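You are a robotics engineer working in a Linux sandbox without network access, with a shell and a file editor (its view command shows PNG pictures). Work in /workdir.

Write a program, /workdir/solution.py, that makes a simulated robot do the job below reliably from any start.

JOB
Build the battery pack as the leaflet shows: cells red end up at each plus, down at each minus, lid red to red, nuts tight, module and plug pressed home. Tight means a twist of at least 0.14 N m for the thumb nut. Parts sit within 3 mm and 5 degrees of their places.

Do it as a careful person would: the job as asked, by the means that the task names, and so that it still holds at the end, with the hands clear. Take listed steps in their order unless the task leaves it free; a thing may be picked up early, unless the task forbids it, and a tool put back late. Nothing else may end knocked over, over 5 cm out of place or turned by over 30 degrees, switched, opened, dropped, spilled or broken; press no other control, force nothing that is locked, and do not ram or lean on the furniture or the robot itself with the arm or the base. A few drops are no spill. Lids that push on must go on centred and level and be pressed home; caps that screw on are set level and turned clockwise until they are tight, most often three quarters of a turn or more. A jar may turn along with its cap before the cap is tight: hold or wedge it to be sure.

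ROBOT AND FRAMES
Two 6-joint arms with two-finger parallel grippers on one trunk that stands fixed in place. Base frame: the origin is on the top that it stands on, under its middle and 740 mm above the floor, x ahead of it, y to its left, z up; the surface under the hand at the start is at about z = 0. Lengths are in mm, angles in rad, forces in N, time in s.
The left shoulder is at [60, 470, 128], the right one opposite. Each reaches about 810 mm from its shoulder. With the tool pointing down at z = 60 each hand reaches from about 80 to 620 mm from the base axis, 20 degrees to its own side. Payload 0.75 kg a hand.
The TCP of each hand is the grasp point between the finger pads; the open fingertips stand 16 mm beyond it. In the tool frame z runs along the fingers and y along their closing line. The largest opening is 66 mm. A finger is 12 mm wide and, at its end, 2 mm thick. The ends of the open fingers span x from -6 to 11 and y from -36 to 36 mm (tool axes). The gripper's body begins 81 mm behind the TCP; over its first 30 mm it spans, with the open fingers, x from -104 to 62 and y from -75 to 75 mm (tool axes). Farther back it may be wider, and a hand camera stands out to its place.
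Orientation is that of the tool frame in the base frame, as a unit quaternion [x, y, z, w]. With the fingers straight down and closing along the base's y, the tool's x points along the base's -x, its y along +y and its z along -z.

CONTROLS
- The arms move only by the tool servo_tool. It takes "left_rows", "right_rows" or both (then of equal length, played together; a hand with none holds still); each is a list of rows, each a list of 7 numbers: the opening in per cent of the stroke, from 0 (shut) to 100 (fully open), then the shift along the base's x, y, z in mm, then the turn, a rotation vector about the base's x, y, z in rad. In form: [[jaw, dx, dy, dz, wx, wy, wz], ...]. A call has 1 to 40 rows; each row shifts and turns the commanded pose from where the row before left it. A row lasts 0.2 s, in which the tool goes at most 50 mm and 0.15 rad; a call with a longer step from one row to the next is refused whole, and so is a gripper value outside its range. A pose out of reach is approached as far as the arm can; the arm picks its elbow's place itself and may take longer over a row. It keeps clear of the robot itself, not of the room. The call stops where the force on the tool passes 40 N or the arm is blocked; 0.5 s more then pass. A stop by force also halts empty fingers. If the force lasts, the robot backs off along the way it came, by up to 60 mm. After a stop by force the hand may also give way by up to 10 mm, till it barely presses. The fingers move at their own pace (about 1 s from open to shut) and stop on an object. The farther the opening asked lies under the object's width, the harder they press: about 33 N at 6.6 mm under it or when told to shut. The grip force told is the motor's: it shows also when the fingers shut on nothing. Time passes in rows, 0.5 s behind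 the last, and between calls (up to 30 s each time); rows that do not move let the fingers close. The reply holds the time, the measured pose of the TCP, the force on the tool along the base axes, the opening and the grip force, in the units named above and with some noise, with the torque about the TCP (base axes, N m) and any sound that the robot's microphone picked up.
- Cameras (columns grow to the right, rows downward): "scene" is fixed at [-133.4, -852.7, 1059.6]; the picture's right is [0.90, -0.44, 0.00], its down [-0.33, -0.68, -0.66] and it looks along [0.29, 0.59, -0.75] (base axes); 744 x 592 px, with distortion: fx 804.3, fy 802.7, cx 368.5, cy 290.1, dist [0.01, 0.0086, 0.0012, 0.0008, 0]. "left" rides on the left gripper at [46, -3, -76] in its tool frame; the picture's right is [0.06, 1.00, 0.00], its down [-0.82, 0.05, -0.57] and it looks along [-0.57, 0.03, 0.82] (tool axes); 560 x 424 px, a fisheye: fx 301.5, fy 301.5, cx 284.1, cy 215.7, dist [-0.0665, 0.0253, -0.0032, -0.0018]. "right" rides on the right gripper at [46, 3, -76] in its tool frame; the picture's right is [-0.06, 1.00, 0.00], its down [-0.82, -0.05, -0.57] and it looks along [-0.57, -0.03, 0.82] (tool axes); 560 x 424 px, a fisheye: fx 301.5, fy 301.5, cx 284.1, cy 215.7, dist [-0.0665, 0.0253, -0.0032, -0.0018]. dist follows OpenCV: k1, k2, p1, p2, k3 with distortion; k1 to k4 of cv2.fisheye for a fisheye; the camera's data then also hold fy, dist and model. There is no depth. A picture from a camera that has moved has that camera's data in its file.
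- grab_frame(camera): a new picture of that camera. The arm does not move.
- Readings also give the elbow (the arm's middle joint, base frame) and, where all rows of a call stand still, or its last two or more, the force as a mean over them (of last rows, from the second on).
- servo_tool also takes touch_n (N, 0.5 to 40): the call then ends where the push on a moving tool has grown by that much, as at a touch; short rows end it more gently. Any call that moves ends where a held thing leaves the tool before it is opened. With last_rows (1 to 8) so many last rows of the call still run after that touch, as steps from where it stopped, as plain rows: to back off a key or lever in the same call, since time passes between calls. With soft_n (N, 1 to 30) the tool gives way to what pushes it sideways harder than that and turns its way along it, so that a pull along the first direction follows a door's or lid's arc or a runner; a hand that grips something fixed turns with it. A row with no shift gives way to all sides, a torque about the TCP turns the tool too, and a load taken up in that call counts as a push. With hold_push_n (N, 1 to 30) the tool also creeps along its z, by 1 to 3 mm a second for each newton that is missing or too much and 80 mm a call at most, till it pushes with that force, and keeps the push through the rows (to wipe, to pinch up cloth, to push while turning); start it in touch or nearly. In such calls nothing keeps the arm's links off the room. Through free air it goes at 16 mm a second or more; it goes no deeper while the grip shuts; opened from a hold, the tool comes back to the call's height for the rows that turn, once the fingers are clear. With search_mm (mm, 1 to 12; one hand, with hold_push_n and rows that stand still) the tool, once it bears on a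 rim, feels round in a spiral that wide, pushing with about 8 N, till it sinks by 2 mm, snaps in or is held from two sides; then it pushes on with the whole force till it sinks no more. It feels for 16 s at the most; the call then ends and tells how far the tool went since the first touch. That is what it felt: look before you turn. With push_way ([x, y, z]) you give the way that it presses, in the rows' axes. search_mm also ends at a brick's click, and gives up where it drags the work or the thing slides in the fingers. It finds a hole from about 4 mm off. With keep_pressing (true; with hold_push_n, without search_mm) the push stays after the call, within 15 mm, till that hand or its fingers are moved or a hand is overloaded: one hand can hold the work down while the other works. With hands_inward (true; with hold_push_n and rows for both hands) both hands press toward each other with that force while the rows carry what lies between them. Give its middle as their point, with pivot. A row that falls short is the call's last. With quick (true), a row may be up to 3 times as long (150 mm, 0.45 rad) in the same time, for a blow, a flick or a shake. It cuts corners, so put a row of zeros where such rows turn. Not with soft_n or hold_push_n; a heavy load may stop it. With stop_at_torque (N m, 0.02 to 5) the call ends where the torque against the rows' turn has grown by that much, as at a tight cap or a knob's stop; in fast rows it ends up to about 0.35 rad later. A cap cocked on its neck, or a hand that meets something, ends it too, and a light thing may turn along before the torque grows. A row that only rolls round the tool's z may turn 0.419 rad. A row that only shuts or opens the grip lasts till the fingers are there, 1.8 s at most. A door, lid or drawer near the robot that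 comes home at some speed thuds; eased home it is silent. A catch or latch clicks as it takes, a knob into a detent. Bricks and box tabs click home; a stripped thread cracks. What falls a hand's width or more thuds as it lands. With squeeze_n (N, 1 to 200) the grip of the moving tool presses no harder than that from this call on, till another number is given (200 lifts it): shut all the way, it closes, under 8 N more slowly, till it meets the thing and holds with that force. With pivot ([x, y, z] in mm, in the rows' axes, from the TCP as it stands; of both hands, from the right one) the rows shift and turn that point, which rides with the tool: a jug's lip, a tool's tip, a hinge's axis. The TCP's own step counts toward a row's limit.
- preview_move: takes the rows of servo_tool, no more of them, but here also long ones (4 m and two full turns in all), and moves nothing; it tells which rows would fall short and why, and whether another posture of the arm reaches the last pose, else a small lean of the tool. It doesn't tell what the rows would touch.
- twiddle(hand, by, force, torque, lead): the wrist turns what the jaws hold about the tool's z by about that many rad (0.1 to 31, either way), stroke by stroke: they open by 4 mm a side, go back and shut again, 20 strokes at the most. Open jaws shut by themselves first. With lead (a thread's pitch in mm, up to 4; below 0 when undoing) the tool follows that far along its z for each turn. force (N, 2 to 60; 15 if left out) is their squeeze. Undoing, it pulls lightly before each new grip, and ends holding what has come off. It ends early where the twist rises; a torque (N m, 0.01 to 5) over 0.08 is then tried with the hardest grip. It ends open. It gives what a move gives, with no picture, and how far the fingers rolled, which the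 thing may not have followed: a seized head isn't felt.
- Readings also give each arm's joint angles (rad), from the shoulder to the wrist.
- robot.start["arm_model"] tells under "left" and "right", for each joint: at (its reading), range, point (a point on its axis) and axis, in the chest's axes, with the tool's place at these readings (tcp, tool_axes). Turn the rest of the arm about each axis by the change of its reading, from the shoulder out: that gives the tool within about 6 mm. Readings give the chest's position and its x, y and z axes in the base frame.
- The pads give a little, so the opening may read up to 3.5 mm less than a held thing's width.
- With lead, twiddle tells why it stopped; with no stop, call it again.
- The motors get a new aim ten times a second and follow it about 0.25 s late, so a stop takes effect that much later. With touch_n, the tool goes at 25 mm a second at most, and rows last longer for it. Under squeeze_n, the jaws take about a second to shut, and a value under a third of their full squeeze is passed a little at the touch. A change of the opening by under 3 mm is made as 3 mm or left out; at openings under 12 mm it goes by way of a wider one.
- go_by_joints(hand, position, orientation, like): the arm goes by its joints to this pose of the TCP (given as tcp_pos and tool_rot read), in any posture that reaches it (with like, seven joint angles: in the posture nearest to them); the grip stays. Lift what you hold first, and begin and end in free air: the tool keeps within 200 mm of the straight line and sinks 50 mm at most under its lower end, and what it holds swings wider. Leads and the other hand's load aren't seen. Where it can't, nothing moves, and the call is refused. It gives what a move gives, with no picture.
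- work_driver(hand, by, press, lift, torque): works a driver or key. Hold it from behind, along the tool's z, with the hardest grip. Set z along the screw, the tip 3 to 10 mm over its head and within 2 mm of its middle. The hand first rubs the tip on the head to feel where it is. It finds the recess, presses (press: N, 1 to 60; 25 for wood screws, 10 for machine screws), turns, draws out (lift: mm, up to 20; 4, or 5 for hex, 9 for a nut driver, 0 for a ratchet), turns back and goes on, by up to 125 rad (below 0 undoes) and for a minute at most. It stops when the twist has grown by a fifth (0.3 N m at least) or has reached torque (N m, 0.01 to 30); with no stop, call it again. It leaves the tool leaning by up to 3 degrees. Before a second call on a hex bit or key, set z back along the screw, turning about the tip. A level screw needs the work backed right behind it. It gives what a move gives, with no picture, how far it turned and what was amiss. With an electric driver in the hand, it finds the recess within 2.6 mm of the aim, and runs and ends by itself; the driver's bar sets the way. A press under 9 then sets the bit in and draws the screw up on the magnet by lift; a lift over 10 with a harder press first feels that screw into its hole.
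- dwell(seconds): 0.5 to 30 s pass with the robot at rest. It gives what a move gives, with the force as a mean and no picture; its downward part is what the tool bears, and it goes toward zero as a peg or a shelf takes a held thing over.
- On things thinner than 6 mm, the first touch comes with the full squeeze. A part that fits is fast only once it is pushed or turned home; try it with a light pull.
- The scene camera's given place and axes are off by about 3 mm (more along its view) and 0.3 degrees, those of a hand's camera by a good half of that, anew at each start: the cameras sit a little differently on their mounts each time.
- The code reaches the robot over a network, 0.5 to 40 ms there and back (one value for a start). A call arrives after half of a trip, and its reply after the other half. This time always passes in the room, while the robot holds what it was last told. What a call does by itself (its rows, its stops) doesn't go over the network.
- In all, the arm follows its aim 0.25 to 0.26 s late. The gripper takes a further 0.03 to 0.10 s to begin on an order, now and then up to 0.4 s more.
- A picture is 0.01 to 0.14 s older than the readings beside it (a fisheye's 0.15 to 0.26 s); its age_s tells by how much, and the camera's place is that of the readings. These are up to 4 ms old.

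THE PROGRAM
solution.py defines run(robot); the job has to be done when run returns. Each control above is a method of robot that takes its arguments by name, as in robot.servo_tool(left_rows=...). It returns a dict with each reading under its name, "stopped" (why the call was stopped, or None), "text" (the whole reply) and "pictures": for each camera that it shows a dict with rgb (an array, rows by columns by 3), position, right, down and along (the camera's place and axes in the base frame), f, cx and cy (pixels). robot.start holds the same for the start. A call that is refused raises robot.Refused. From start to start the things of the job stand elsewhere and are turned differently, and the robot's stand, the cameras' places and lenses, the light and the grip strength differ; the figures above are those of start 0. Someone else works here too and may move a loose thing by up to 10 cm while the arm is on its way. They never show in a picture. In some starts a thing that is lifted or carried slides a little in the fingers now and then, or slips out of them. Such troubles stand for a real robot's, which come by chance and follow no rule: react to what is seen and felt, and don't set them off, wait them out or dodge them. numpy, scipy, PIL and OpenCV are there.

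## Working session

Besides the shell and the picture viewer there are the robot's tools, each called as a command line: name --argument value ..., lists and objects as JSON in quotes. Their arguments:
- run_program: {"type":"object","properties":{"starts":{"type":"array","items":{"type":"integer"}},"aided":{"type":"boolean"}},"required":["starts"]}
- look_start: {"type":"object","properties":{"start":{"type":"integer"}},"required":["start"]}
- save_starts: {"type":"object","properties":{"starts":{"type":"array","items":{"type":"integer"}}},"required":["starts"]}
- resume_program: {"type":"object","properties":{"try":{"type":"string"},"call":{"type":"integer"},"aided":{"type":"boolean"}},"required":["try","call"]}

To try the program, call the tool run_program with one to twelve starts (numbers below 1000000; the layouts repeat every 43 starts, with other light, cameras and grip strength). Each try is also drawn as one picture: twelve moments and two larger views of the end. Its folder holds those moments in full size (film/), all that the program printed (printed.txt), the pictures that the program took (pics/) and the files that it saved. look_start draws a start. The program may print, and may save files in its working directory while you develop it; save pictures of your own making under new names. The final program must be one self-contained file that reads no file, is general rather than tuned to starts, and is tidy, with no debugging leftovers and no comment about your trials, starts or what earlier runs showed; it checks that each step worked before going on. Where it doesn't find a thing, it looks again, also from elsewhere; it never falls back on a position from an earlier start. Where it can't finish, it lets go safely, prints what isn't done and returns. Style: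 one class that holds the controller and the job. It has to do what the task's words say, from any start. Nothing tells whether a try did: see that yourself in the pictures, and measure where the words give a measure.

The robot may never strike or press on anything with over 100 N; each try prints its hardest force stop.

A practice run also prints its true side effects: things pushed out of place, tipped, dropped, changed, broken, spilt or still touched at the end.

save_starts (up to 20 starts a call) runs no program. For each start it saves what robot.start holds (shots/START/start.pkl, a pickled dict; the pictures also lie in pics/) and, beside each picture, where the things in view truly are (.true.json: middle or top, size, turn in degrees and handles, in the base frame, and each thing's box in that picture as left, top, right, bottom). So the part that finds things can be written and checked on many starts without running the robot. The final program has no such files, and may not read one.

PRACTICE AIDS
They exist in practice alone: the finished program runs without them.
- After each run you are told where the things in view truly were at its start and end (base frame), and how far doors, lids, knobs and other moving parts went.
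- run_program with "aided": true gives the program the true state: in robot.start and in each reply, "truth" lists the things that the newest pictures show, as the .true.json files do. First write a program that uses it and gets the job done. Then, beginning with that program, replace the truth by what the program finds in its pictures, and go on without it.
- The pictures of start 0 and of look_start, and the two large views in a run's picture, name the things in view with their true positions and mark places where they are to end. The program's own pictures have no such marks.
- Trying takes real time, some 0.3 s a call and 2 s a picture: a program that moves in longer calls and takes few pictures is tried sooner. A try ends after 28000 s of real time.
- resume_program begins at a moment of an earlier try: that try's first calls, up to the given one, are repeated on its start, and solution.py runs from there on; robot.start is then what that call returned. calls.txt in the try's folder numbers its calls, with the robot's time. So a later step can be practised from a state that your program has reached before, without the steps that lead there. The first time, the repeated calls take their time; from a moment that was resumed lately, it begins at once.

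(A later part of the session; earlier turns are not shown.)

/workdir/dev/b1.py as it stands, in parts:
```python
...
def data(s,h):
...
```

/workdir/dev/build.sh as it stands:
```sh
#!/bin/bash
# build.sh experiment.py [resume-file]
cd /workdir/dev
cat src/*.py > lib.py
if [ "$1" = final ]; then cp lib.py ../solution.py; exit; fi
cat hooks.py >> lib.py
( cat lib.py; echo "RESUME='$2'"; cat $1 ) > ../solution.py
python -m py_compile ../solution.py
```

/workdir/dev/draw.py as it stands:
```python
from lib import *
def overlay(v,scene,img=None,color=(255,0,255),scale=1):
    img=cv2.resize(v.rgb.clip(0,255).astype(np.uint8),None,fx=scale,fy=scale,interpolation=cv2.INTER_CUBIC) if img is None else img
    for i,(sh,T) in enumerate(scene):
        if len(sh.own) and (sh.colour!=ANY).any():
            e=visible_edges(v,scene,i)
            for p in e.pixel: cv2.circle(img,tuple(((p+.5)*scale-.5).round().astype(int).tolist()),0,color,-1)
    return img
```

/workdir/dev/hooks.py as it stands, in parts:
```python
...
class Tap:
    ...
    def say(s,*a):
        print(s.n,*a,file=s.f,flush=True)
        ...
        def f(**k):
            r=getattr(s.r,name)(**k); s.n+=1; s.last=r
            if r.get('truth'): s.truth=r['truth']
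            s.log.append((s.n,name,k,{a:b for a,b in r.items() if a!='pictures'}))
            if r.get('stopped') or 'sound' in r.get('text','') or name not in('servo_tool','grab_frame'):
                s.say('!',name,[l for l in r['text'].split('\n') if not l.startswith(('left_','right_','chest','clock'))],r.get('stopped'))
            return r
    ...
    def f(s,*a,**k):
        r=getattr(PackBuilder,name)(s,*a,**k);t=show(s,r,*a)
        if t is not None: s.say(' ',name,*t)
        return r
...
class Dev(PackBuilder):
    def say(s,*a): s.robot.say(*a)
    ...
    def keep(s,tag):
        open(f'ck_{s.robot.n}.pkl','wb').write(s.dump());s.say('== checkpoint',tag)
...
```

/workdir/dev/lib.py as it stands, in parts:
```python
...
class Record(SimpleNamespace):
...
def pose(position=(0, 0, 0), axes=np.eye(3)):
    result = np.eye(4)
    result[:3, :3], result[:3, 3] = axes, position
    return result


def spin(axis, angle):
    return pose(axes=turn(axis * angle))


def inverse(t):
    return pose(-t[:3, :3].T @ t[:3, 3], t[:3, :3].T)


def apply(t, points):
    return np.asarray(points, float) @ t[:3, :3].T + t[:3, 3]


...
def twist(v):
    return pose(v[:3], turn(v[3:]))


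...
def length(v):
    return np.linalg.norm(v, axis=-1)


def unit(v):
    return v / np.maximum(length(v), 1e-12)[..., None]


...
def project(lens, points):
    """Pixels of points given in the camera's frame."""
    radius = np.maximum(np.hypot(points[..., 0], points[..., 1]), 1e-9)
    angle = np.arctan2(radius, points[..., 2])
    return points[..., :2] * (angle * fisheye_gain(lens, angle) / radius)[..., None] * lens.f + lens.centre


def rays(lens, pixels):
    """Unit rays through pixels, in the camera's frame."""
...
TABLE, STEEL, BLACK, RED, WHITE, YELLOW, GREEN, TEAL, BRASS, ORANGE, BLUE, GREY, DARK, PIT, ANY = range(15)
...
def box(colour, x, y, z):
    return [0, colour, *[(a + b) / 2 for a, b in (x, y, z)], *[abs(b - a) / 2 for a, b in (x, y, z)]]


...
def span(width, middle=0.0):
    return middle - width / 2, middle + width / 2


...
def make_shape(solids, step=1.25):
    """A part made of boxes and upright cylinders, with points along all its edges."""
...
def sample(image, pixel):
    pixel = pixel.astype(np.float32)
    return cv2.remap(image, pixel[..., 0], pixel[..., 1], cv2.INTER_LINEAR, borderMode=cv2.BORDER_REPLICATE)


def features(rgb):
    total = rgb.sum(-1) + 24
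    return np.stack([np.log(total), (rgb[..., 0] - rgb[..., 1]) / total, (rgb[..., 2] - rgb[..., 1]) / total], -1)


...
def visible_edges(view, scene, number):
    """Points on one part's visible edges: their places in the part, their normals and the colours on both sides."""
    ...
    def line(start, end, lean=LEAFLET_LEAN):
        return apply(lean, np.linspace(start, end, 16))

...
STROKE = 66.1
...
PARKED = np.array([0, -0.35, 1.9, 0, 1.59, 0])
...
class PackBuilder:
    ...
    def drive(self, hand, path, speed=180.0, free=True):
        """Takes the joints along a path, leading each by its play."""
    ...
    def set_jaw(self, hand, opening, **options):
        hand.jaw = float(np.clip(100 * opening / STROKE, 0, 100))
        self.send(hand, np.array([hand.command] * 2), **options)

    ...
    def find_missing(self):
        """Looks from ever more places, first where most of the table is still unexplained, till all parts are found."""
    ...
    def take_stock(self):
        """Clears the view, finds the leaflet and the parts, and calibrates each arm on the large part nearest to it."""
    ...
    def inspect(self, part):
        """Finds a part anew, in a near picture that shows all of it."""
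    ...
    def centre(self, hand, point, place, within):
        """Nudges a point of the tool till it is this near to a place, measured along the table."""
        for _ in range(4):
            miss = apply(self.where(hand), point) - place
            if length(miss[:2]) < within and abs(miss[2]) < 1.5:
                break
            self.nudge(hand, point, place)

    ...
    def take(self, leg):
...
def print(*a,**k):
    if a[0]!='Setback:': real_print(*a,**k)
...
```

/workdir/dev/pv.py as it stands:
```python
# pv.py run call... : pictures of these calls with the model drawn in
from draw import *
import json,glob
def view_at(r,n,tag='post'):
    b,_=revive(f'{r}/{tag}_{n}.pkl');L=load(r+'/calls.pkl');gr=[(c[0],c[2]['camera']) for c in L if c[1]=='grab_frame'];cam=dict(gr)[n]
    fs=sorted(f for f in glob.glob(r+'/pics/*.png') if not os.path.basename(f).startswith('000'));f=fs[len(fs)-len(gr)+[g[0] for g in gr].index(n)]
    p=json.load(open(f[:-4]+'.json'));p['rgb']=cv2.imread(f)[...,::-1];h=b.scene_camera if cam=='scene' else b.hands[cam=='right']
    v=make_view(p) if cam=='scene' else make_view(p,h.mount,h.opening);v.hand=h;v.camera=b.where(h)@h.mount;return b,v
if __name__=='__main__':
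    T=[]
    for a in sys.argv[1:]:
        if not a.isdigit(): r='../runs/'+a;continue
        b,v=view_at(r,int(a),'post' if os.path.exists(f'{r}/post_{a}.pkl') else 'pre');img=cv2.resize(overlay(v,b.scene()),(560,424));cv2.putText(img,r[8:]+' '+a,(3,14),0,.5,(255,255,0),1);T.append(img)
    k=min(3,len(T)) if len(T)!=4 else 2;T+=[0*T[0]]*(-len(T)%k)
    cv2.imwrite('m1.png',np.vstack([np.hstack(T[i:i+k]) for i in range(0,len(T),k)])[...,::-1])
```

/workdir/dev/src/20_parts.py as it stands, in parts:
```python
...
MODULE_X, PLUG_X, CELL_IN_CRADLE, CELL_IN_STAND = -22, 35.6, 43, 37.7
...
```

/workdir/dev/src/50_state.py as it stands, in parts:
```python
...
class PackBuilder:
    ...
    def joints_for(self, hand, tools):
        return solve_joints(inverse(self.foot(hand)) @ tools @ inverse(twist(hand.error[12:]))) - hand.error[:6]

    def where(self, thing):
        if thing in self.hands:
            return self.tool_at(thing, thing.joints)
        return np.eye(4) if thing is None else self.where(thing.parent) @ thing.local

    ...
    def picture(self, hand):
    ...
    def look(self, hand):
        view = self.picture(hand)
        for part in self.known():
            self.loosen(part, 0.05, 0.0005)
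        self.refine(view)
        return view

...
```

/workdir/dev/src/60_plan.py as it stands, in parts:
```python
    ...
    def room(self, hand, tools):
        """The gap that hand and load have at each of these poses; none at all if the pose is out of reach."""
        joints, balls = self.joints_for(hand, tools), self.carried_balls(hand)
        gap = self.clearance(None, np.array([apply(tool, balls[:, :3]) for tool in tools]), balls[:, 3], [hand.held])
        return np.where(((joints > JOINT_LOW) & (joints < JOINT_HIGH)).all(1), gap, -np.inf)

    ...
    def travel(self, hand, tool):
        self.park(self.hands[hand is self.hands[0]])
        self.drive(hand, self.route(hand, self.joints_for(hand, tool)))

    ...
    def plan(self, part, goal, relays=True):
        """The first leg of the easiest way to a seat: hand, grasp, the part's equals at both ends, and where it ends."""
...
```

```bash
cd /workdir/dev; cat > y2.py <<'E'
def show(b,h,o,part):
    b.travel(h,pose((250,0,200))@spin(Y,np.pi))
    sgn=1 if o.name=='right' else -1
    c=apply(b.where(part),part.shape.middle)
    best=None
    for up in (0.25,0.1,0,-0.15,-0.3):
        for az in (0,.3,-.3,.6):
            along=np.array([np.sin(az)*np.cos(up),sgn*np.cos(az)*np.cos(up),np.sin(up)])
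            right=unit(np.cross(along,Z));down=np.cross(along,right)
            for s in (1,-1):
                cam=pose(c-along*135,np.column_stack([s*right,s*down,along]))@spin(X,0.45)
                tool=cam@inverse(o.mount)
                if b.room(o,tool[None])[0]>15 and best is None: best=tool;b.say('cam',up,az,s,tool[:3,3])
    b.set_jaw(o,STROKE)
    j=b.joints_for(o,best)
    back=b.joints_for(o,pose((0,-sgn*80,30))@best)
    b.drive(o,[back,j],120)
    for r in np.arange(-2.4,2.5,0.785):
        b.drive(h,[np.r_[h.joints[:5],r]],300)
        v=b.picture(o);b.keep('show')
    b.drive(o,[back,PARKED],150)
def experiment(b):
    b.take_stock();b.find_missing()
    b.inspect(b.lid)
    for x in (MODULE_X,PLUG_X):
        for yaw in (0,np.pi/2,np.pi,-np.pi/2):
            for h in b.hands[::-1]:
                t=b.where(b.lid)@pose((x,0,55))@spin(Z,yaw)@spin(Y,np.pi)
                if b.room(h,t[None])[0]>10:
                    try: b.travel(h,t);b.look(h);break
                    except NoWay: pass
    m=b.parts[12];b.inspect(m)
    leg=b.plan(m,b.steps[-2].seat);b.take(leg)
    show(b,leg.hand,b.hands[leg.hand is b.hands[0]],m)
E
./build.sh y2.py
```

```text
(no output)
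```

run_program --starts '[21]' --aided true

```text
start 21: the program ran to its end; ended at 153 s after 48 calls; force stops 1, the hardest at 41 N; side effects: protection module is still touched; picture: runs/027_start21/film.png
truly, at the start (base frame, mm): cell cradle middle [299.0, 63.0, 45.0], turned 159.0 degrees; teal cell middle [207.0, 226.0, 38.0], turned -113.0 degrees; teal cell middle [185.0, 276.0, 38.0], turned -63.0 degrees; teal cell middle [155.0, 207.0, 38.0], turned -13.0 degrees; teal cell middle [170.0, 242.0, 38.0], turned 37.0 degrees; teal cell middle [310.0, 260.0, 9.0], turned -53.0 degrees; teal cell middle [192.0, 191.0, 38.0], turned 137.0 degrees; yellow cell spacer middle [95.0, 7.0, 6.0], turned -101.0 degrees; contact lid middle [185.0, -131.0, 10.0], turned -87.0 degrees; thumb nut middle [271.0, -171.0, 8.0], turned 92.0 degrees; thumb nut middle [369.0, -113.0, 8.0], turned -42.0 degrees; blue protection module middle [290.0, 374.0, 9.0], turned -18.0 degrees; orange link plug middle [440.0, -201.0, 6.0], turned -79.0 degrees; battery pack leaflet middle [537.0, 96.0, 133.0], turned -95.0 degrees; cell stand middle [188.0, 234.0, 10.0], turned -113.0 degrees
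truly, at the end (base frame, mm): cell cradle middle [299.0, 63.0, 45.0], turned 159.0 degrees; teal cell middle [207.0, 226.0, 38.0], turned -113.0 degrees; teal cell middle [185.0, 276.0, 38.0], turned -63.0 degrees; teal cell middle [155.0, 207.0, 38.0], turned -13.0 degrees; teal cell middle [170.0, 242.0, 38.0], turned 37.0 degrees; teal cell middle [310.0, 260.0, 9.0], turned -53.0 degrees; teal cell middle [192.0, 191.0, 38.0], turned 137.0 degrees; yellow cell spacer middle [95.0, 7.0, 6.0], turned -101.0 degrees; contact lid middle [185.0, -131.0, 10.0], turned -87.0 degrees; thumb nut middle [271.0, -171.0, 8.0], turned 92.0 degrees; thumb nut middle [369.0, -113.0, 8.0], turned -42.0 degrees; blue protection module middle [283.0, 21.0, 181.0], turned 4.0 degrees; orange link plug middle [440.0, -201.0, 6.0], turned -79.0 degrees; battery pack leaflet middle [537.0, 96.0, 133.0], turned -95.0 degrees; cell stand middle [188.0, 234.0, 10.0], turned -113.0 degrees
) (hand on the other arm); the commanded pose is now the measured one

0 setbacks; real 57 s
```

```bash
cd /workdir/dev; export OMP_NUM_THREADS=1; grep "fit\|cam\|!" ../runs/027_start21/log.txt | cut -c1-200 | tail -24; cat > rect.py <<'E'
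# rectified view of a part's plane z
from pv import *
def rect(r,n,idx,z,x,y,S=10):
    b,v=view_at('../runs/'+r,n);W=b.where(b.parts[idx])
    gx,gy=np.meshgrid(np.arange(x[0],x[1],1/S),np.arange(y[1],y[0],-1/S))
    P=apply(inverse(v.camera)@W,np.stack([gx,gy,gx*0+z],-1))
    img=cv2.remap(v.rgb,*np.moveaxis(project(v.lens,P).astype(np.float32),-1,0),cv2.INTER_CUBIC)
    img=(255*(img/255).clip(0,1)**.55).astype(np.uint8)
    for t in range(int(np.ceil(x[0]/5))*5,int(x[1]),5):
        u=int((t-x[0])*S);cv2.line(img,(u,0),(u,8),(255,255,0));
        if t%10==0: cv2.putText(img,str(t),(u-10,20),0,.4,(255,255,0))
    for t in range(int(np.ceil(y[0]/5))*5,int(y[1]),5):
        u=int((y[1]-t)*S);cv2.line(img,(0,u),(8,u),(255,255,0));cv2.putText(img,str(t),(10,u+4),0,.4,(255,255,0))
    cv2.putText(img,'%d eye %s'%(n,apply(inverse(W),v.camera[:3,3]).round()),(40,img.shape[0]-6),0,.45,(255,255,0))
    return img
def grid(T,k):
    T=T+[0*T[0]]*(-len(T)%k);cv2.imwrite('m1.png',np.vstack([np.hstack(T[i:i+k]) for i in range(0,len(T),k)])[...,::-1])
E
```

```text
1 ! go_by_joints [] None
3 ! go_by_joints [] None
5    fit s 1.1mm 0.16deg cr0:0.82 st1:0.73 ce2:0.95 ce3:0.62 ce4:0.64 ce5:0.84 ce6:0.84 ce7:0.76 li9:0.60 nu10:0.86 nu11:0.83 mo12:0.72 pl13:0.89 0.2s
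7    fit l 2.9mm 0.82deg cr0:0.68 st1:0.98 ce2:0.73 ce3:0.74 ce4:0.46 ce5:0.60 ce6:0.93 ce7:0.72 li9:0.71 nu10:0.95 nu11:1.00 pl13:0.90 0.3s
7    fit l 0.2mm 0.03deg cr0:0.68 st1:0.97 ce2:0.72 ce3:0.75 ce4:0.44 ce5:0.60 ce6:0.93 ce7:0.72 sp8:0.88 li9:0.69 nu10:0.95 nu11:1.00 pl13:0.86 0.2s
10    fit r 4.2mm 1.36deg cr0:0.58 st1:0.19 sp8:0.69 li9:0.55 nu10:0.86 nu11:0.87 pl13:0.97 0.2s
10    fit r 0.2mm 0.04deg cr0:0.64 st1:0.13 sp8:0.69 li9:0.56 nu10:0.86 nu11:0.83 pl13:0.97 0.1s
12    fit r 0.2mm 0.04deg cr0:0.61 st1:0.15 sp8:0.65 nu10:0.87 nu11:0.81 pl13:0.97 0.1s
12    fit r 0.1mm 0.02deg cr0:0.64 st1:0.10 sp8:0.65 li9:0.56 nu10:0.87 nu11:0.81 pl13:0.97 0.1s
14    fit r 0.6mm 0.25deg sp8:0.85 li9:0.57 nu11:0.97 0.1s
16    fit r 0.6mm 0.17deg cr0:0.66 sp8:0.37 li9:0.58 nu10:0.77 nu11:0.83 pl13:0.93 0.1s
18    fit r 1.1mm 0.42deg cr0:0.56 st1:0.83 ce2:0.90 ce7:0.78 sp8:0.99 li9:0.56 nu10:0.77 nu11:0.83 0.2s
20    fit r 0.4mm 0.15deg cr0:0.55 sp8:0.94 li9:0.51 0.1s
24    fit r 0.7mm 0.40deg li9:0.53 nu10:0.73 0.1s
26    fit r 0.4mm 0.10deg li9:0.60 nu10:0.83 nu11:0.87 pl13:0.93 0.1s
28    fit r 0.5mm 0.32deg cr0:0.68 st1:0.86 ce7:0.72 sp8:0.98 li9:0.56 nu10:0.81 0.2s
30    fit r 0.2mm 0.14deg li9:0.49 0.1s
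34    fit l 1.0mm 0.41deg cr0:0.91 st1:0.88 ce2:0.93 ce3:0.97 ce4:0.92 ce5:0.98 ce6:0.78 ce7:0.90 sp8:0.83 0.1s
34    fit l 0.2mm 0.04deg cr0:0.91 st1:0.88 ce2:0.93 ce3:0.97 ce4:0.94 ce5:0.98 ce6:0.79 ce7:0.90 sp8:0.83 mo12:0.98 0.1s
37    fit l 1.0mm 0.16deg cr0:0.26 st1:0.76 ce7:0.71 mo12:0.85 0.1s
39    fit l 0.6mm 0.10deg st1:0.66 ce7:0.73 mo12:0.83 0.1s
44    fit l 0.3mm 0.25deg cr0:0.47 st1:0.74 ce7:0.68 mo12:0.65 0.1s
45 cam 0.25 0 -1 [248.65 -41.87 125.75]
48 ! servo_tool ["right joints allow a turn about the tool's z of: [4.189, -1.745]", 'stops so far: 1, the hardest at 41 N', 'stopped in row 8 (right hand): the force on the tool passed its limit at 4
```

```bash
cd /workdir/dev; export OMP_NUM_THREADS=1; python - <<'E'
from rect import *
grid([rect('027_start21',n,9,19,(-48,50),(-19,19),8) for n in (14,16,18,20,24,26,28,30)],2)
E
```

```text
(no output)
```

View /workdir/dev/m1.png

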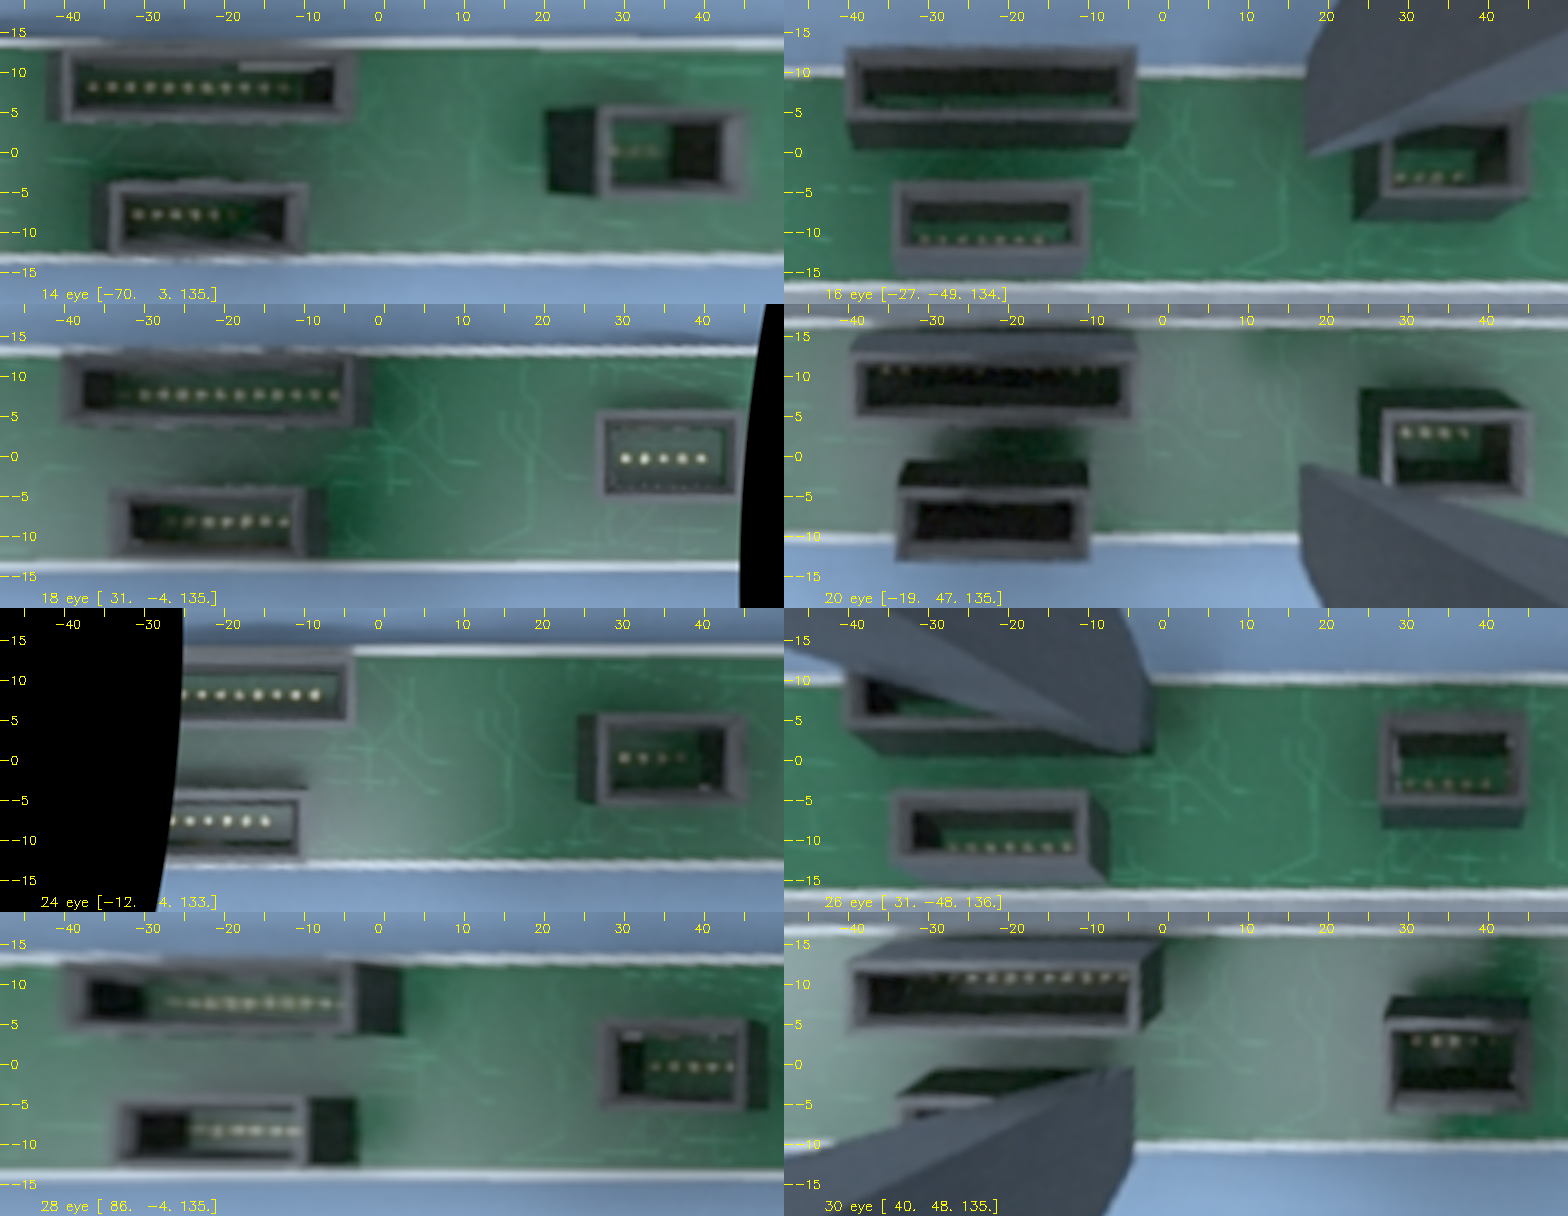

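```bash
cd /workdir/dev; cat > y2.py <<'E'
def show(b,h,o,part):
    b.travel(h,pose((270,60,210))@spin(Y,np.pi))
    sgn=1 if o.name=='right' else -1
    c=apply(b.where(part),part.shape.middle)
    best=None
    for up in (0,-0.15,-0.3,-.45):
        for az in (0,.3,-.3,.6):
            z=np.array([np.sin(az)*np.cos(up),sgn*np.cos(az)*np.cos(up),np.sin(up)])
            y=unit(np.cross(z,Z))
            for s in (1,-1):
                tool=pose(c,np.column_stack([np.cross(s*y,z),s*y,z]))@pose((-20,0,-75))
                if b.room(o,tool[None])[0]>15 and best is None and tool[2,0]<0: best=tool;b.say('cam',up,az,s,tool[:3,3])
    b.set_jaw(o,STROKE)
    j=b.joints_for(o,best)
    back=b.joints_for(o,pose((0,-sgn*120,30))@best)
    b.drive(o,[back],150);b.drive(o,[j],80)
    for r in np.arange(-2.4,2.5,0.6):
        b.drive(h,[np.r_[h.joints[:5],r]],300)
        v=b.picture(o)
    b.drive(o,[back,PARKED],150)
def experiment(b):
    b.take_stock();b.find_missing()
    m=b.parts[12];b.inspect(m)
    leg=b.plan(m,b.steps[-2].seat);b.take(leg)
    show(b,leg.hand,b.hands[leg.hand is b.hands[0]],m)
E
./build.sh y2.py
```

```text
(no output)
```

run_program --starts '[21]' --aided true

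```text
start 21: the program ran to its end; ended at 121 s after 48 calls; force stops 0; side effects: protection module is still touched; picture: runs/028_start21/film.png
truly, at the start (base frame, mm): cell cradle middle [299.0, 63.0, 45.0], turned 159.0 degrees; teal cell middle [207.0, 226.0, 38.0], turned -113.0 degrees; teal cell middle [185.0, 276.0, 38.0], turned -63.0 degrees; teal cell middle [155.0, 207.0, 38.0], turned -13.0 degrees; teal cell middle [170.0, 242.0, 38.0], turned 37.0 degrees; teal cell middle [310.0, 260.0, 9.0], turned -53.0 degrees; teal cell middle [192.0, 191.0, 38.0], turned 137.0 degrees; yellow cell spacer middle [95.0, 7.0, 6.0], turned -101.0 degrees; contact lid middle [185.0, -131.0, 10.0], turned -87.0 degrees; thumb nut middle [271.0, -171.0, 8.0], turned 92.0 degrees; thumb nut middle [369.0, -113.0, 8.0], turned -42.0 degrees; blue protection module middle [290.0, 374.0, 9.0], turned -18.0 degrees; orange link plug middle [440.0, -201.0, 6.0], turned -79.0 degrees; battery pack leaflet middle [537.0, 96.0, 133.0], turned -95.0 degrees; cell stand middle [188.0, 234.0, 10.0], turned -113.0 degrees
truly, at the end (base frame, mm): cell cradle middle [299.0, 63.0, 45.0], turned 159.0 degrees; teal cell middle [207.0, 226.0, 38.0], turned -113.0 degrees; teal cell middle [185.0, 276.0, 38.0], turned -63.0 degrees; teal cell middle [155.0, 207.0, 38.0], turned -13.0 degrees; teal cell middle [170.0, 242.0, 38.0], turned 37.0 degrees; teal cell middle [310.0, 260.0, 9.0], turned -53.0 degrees; teal cell middle [192.0, 191.0, 38.0], turned 137.0 degrees; yellow cell spacer middle [95.0, 7.0, 6.0], turned -101.0 degrees; contact lid middle [185.0, -131.0, 10.0], turned -87.0 degrees; thumb nut middle [271.0, -171.0, 8.0],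 turned 92.0 degrees; thumb nut middle [369.0, -113.0, 8.0], turned -42.0 degrees; blue protection module middle [274.0, 50.0, 203.0], turned 159.0 degrees; orange link plug middle [440.0, -201.0, 6.0], turned -79.0 degrees; cell stand middle [188.0, 234.0, 10.0], turned -113.0 degrees; battery pack leaflet middle [537.0, 96.0, 133.0], turned -95.0 degrees
0 setbacks; real 55 s
```

```bash
cd /workdir/dev; export OMP_NUM_THREADS=1; python - <<'E'
from rect import *
import glob
r='../runs/028_start21';T=[]
ns=sorted(int(f.split('_')[-1][:-4]) for f in glob.glob(r+'/pre_*'))[-9:]
for n in ns:
    b,v=view_at(r,n,'pre');m=b.parts[12];W=b.where(m);c=project(v.lens,apply(inverse(v.camera)@W,m.shape.middle))
    img=cv2.resize(cv2.getRectSubPix(v.rgb,(130,90),tuple(map(float,c))),None,fx=4,fy=4,interpolation=cv2.INTER_CUBIC)[::-1,::-1]
    img=(255*(img/255).clip(0,1)**.55).astype(np.uint8).copy();cv2.putText(img,'%d eye %s'%(n,apply(inverse(W),v.camera[:3,3]).round()),(5,15),0,.45,(255,255,0));T.append(img)
grid(T,3)
E
```

```text
(no output)
```

View /workdir/dev/m1.png

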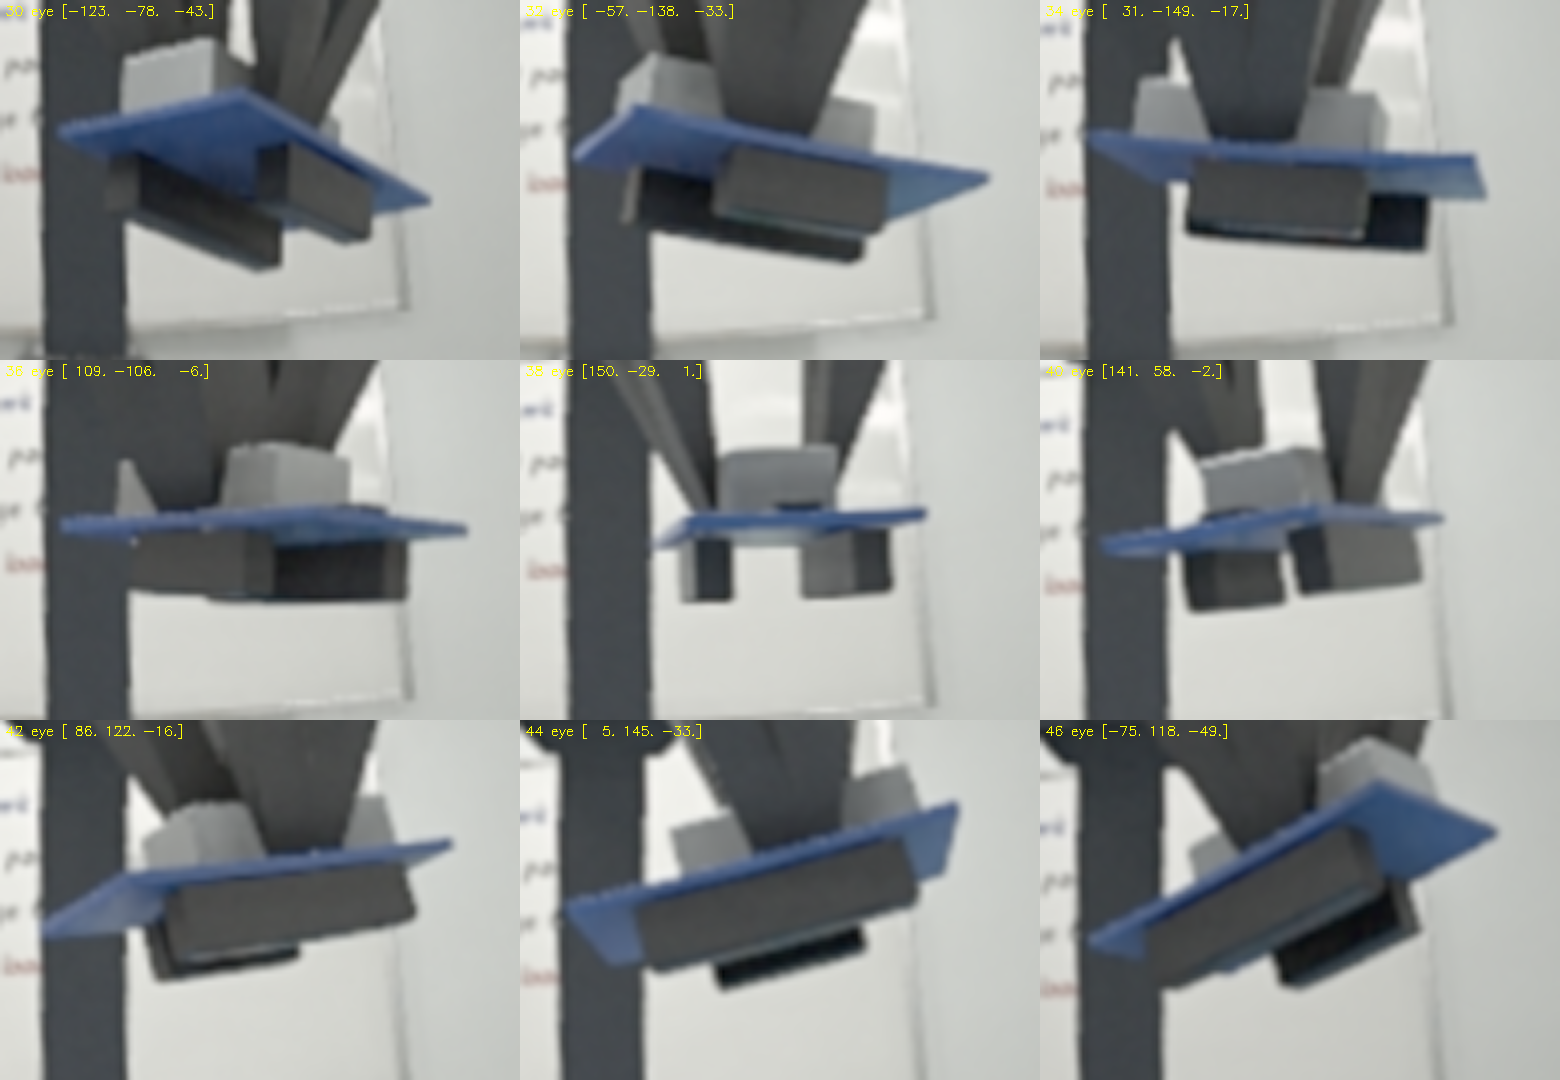

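```bash
cd /workdir/dev; export OMP_NUM_THREADS=1; cat > fitshape.py <<'E'
from rect import *
import lib
from scipy.optimize import least_squares
def fit(make,p0,views,iters=(5,4,3,2,2,2),prior=None):
    """views: list of (view, where); make(p)->solids"""
    p=np.array(p0,float);W=[w.copy() for v,w in views];np_=len(p)
    for reach in iters:
        sh=make_shape(make(p),.7);sh.colour=np.arange(len(sh.colour))%13+1;data=[]
        for (v,_),w in zip(views,W):
            # edges with solid ids
            e=visible_edges(v,[(sh,w)]+getattr(v,'occ',[]),0)
            d=abs(abs(e.point[:,None]-sh.centre)-sh.half);d=np.sort(d,-1)[...,:2].sum(-1)+10*np.maximum(abs(e.point[:,None]-sh.centre)-sh.half-1e-6,0).sum(-1);own=d.argmin(1)
            at=(e.point-sh.centre[own])/sh.half[own]
            off=np.arange(-reach*4-4,reach*4+5)/4;pix=e.pixel[:,None]+off[:,None]*e.normal[:,None]
            L=sample(v.rgb,pix)**2/128;st=length(L[:,4:]-L[:,:-4]);o=off[2:-2];k=(st*np.exp(-.5*(o/reach)**2)).argmax(1)
            wgt=np.minimum(st[np.arange(len(k)),k]/15,1)*(abs(o[k])<reach)
            data.append((own,at,e.pixel+o[k][:,None]*e.normal,e.normal,wgt))
        def res(x):
            S=np.array(make(x[:np_]),float);out=[(x[:np_]-p0)/(prior if prior is not None else 2)]
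            for i,((v,_),w,(own,at,tp,nm,wg)) in enumerate(zip(views,W,data)):
                t=x[np_+6*i:np_+6*i+6];P=S[own,2:5]+S[own,5:8]*at
                out+=[((project(v.lens,apply(inverse(v.camera)@w@twist(t),P))-tp)*nm).sum(1)*wg,t*[.05,.05,.05,3,3,3]]
            return np.concatenate(out)
        r=least_squares(res,np.r_[p,np.zeros(6*len(W))],loss='cauchy',f_scale=reach/4,max_nfev=10);p=r.x[:np_];W=[w@twist(r.x[np_+6*i:np_+6*i+6]) for i,w in enumerate(W)]
        print(p.round(2),np.median(abs(r.fun)).round(3))
    return p,W
E
python - <<'E'
from fitshape import *
import glob
r='../runs/028_start21';V=[]
for n in sorted(int(f.split('_')[-1][:-4]) for f in glob.glob(r+'/pre_*'))[-9:]:
    b,v=view_at(r,n,'pre');m=b.parts[12];W=b.where(m)
    # coarse align by blue centroid
    f=features(v.rgb);c=project(v.lens,apply(inverse(v.camera)@W,[0,0,8.7]));y,x=np.indices(f.shape[:2]);mk=(f[...,2]>.12)&(np.hypot(x-c[0],y-c[1])<75);d=np.array([(x[mk].min()+x[mk].max())/2,(y[mk].min()+y[mk].max())/2])-c
    q=apply(inverse(v.camera)@W,[0,0,8.7]);W=pose(v.camera[:3,:3]@(rays(v.lens,c+d)*length(q)-q))@W
    V.append((v,W))
mk=lambda p:[box(BLUE,span(46),span(26),(p[0],p[1])),box(STEEL,span(p[2],p[3]),span(p[4]),(p[1],p[5])),box(BLACK,span(p[6],p[7]),span(p[8],p[9]),(0,p[0])),box(BLACK,span(p[10],p[11]),span(p[8],p[12]),(0,p[0]))]
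p,W=fit(mk,[8.1,9.3,29.4,-5,12.5,18.2,32.4,0,4.5,8.5,20.5,0,-8.5],V,(8,6,5,4,3,2,2,2))
T=[]
for (v,_),w in zip(V,W):
    c=project(v.lens,apply(inverse(v.camera)@w,[0,0,9]));v.rgb=255*(v.rgb/255).clip(0,1)**.6;o=overlay(v,[(make_shape(mk(p),.7),w)],scale=4);T.append(cv2.getRectSubPix(o,(520,360),tuple(map(float,c*4)))[::-1,::-1])
grid(T,3)
E
```

```text
Traceback (most recent call last):
  File "<stdin>", line 11, in <module>
  File "/workdir/dev/fitshape.py", line 25, in fit
    print(p.round(2),np.median(abs(r.fun)).round(3))
    ~~~~~^^^^^^^^^^^^^^^^^^^^^^^^^^^^^^^^^^^^^^^^^^^
  File "/workdir/dev/lib.py", line 1795, in print
    if a[0]!='Setback:': real_print(*a,**k)
       ^^^^^^^^^^^^^^^^
ValueError: The truth value of an array with more than one element is ambiguous. Use a.any() or a.all()
```

View /workdir/dev/m1.png

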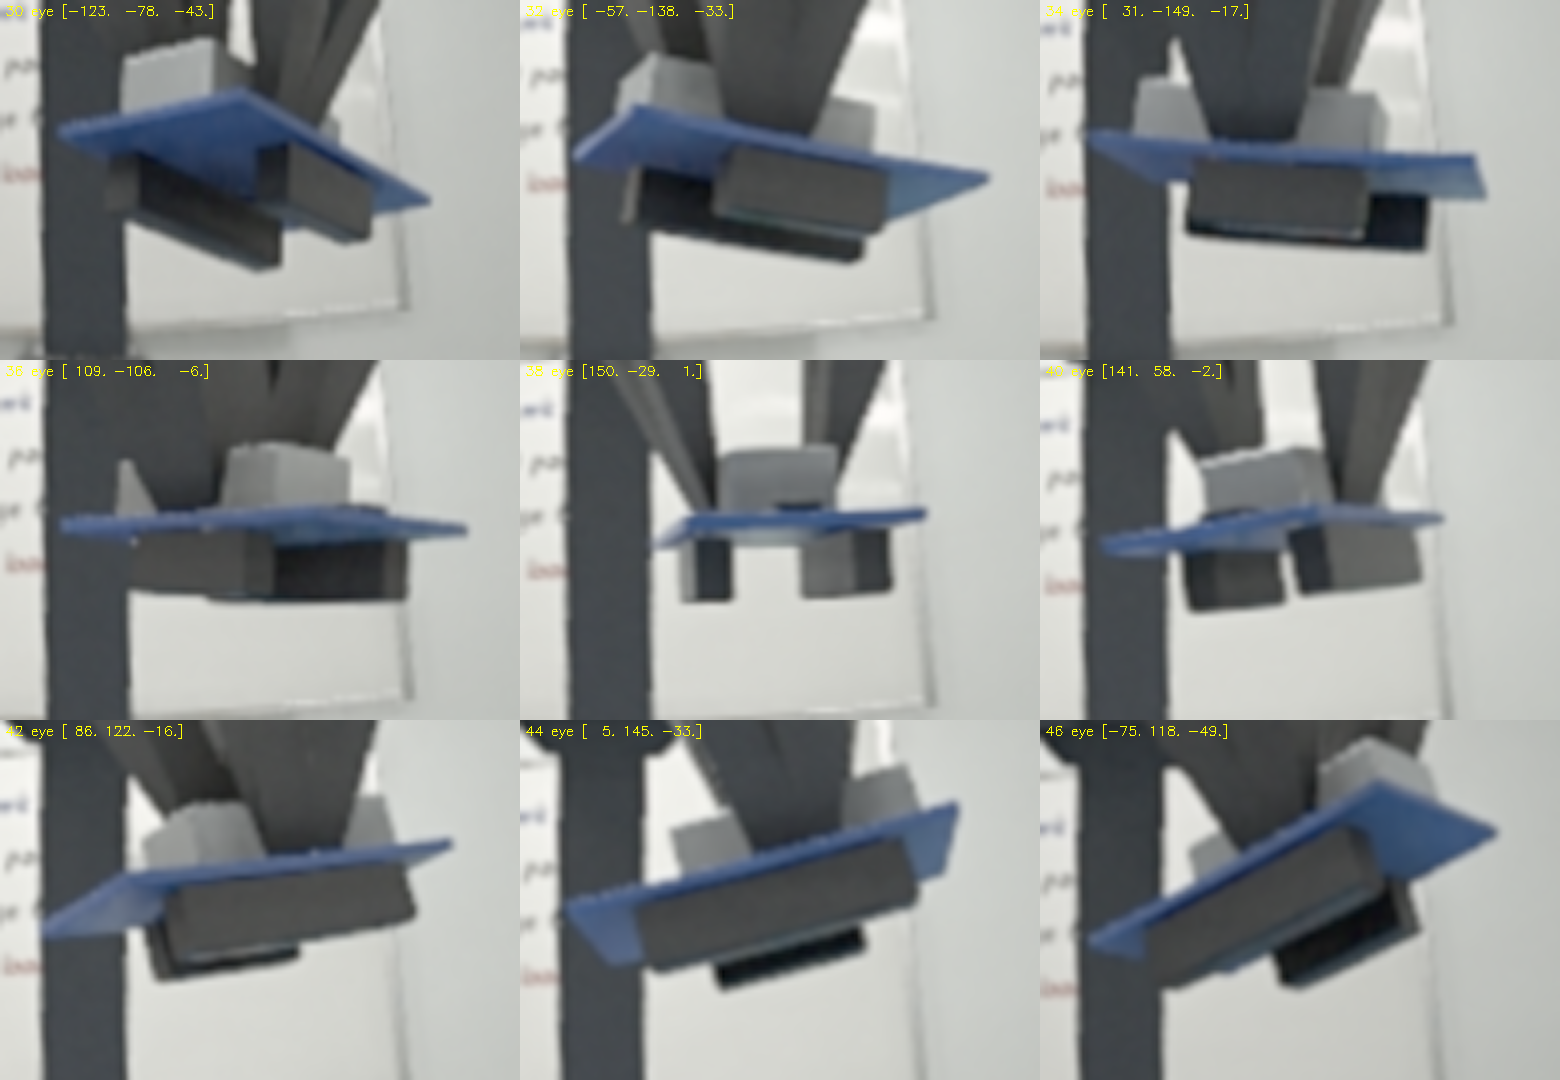

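```bash
cd /workdir/dev; export OMP_NUM_THREADS=1; sed -i "s/if a\[0\]!='Setback:'/if not a or str(a[0])!='Setback:'/" hooks.py; ./build.sh y2.py; cat > f1.py <<'E'
from fitshape import *
import glob
r='../runs/028_start21';V=[]
for n in sorted(int(f.split('_')[-1][:-4]) for f in glob.glob(r+'/pre_*'))[-9:]:
    b,v=view_at(r,n,'pre');m=b.parts[12];W=b.where(m)
    f=features(v.rgb);c=project(v.lens,apply(inverse(v.camera)@W,[0,0,8.7]));y,x=np.indices(f.shape[:2]);mk=(f[...,2]>.12)&(np.hypot(x-c[0],y-c[1])<75);d=np.array([(x[mk].min()+x[mk].max())/2,(y[mk].min()+y[mk].max())/2])-c
    q=apply(inverse(v.camera)@W,[0,0,8.7]);W=pose(v.camera[:3,:3]@(rays(v.lens,c+d)*length(q)-q))@W
    V.append((v,W))
mk=lambda p:[box(BLUE,span(46),span(26),(p[0],p[1])),box(STEEL,span(p[2],p[3]),span(p[4]),(p[1],p[5])),box(BLACK,span(p[6],p[7]),span(p[8],p[9]),(0,p[0])),box(BLACK,span(p[10],p[11]),span(p[8],p[12]),(0,p[0]))]
p,W=fit(mk,[8.1,9.3,29.4,-5,12.5,18.2,32.4,0,4.5,8.5,20.5,0,-8.5],V,(8,6,5,4,3,2,2,2))
T=[]
for (v,_),w in zip(V,W):
    c=project(v.lens,apply(inverse(v.camera)@w,[0,0,9]));v.rgb=255*(v.rgb/255).clip(0,1)**.6;o=overlay(v,[(make_shape(mk(p),.7),w)],scale=4);T.append(cv2.getRectSubPix(o,(480,280),tuple(map(float,c*4)))[::-1,::-1])
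grid(T,3)
E
python f1.py
```

```text
[ 9.35  8.87 29.4  -4.67 12.6  17.99 32.62 -0.02  5.08  8.22 20.63  0.43 -8.7 ] 0.985
[ 9.86  7.85 29.84 -4.84 12.72 18.73 32.74  0.05  4.76  8.2  20.73  0.36 -8.99] 0.383
[ 9.19  8.48 29.14 -4.8  12.4  18.12 32.05  0.17  2.81  8.06 20.28 -0.05 -8.55] 0.385
[ 9.78  8.24 29.6  -4.88 12.78 18.58 32.68  0.16  2.13  8.49 21.    0.01 -8.83] 0.218
[ 9.53  8.22 29.49 -4.85 12.81 18.38 32.4   0.07  2.74  8.48 20.8  -0.03 -8.4 ] 0.177
[ 9.56  8.14 29.62 -4.83 12.8  18.38 32.48  0.1   2.93  8.48 20.75  0.   -8.48] 0.112
[ 9.58  8.12 29.65 -4.85 12.76 18.42 32.48  0.07  3.09  8.51 20.56  0.06 -8.5 ] 0.121
[ 9.57  8.1  29.65 -4.83 12.75 18.4  32.47  0.1   3.14  8.43 20.45  0.09 -8.52] 0.117
```

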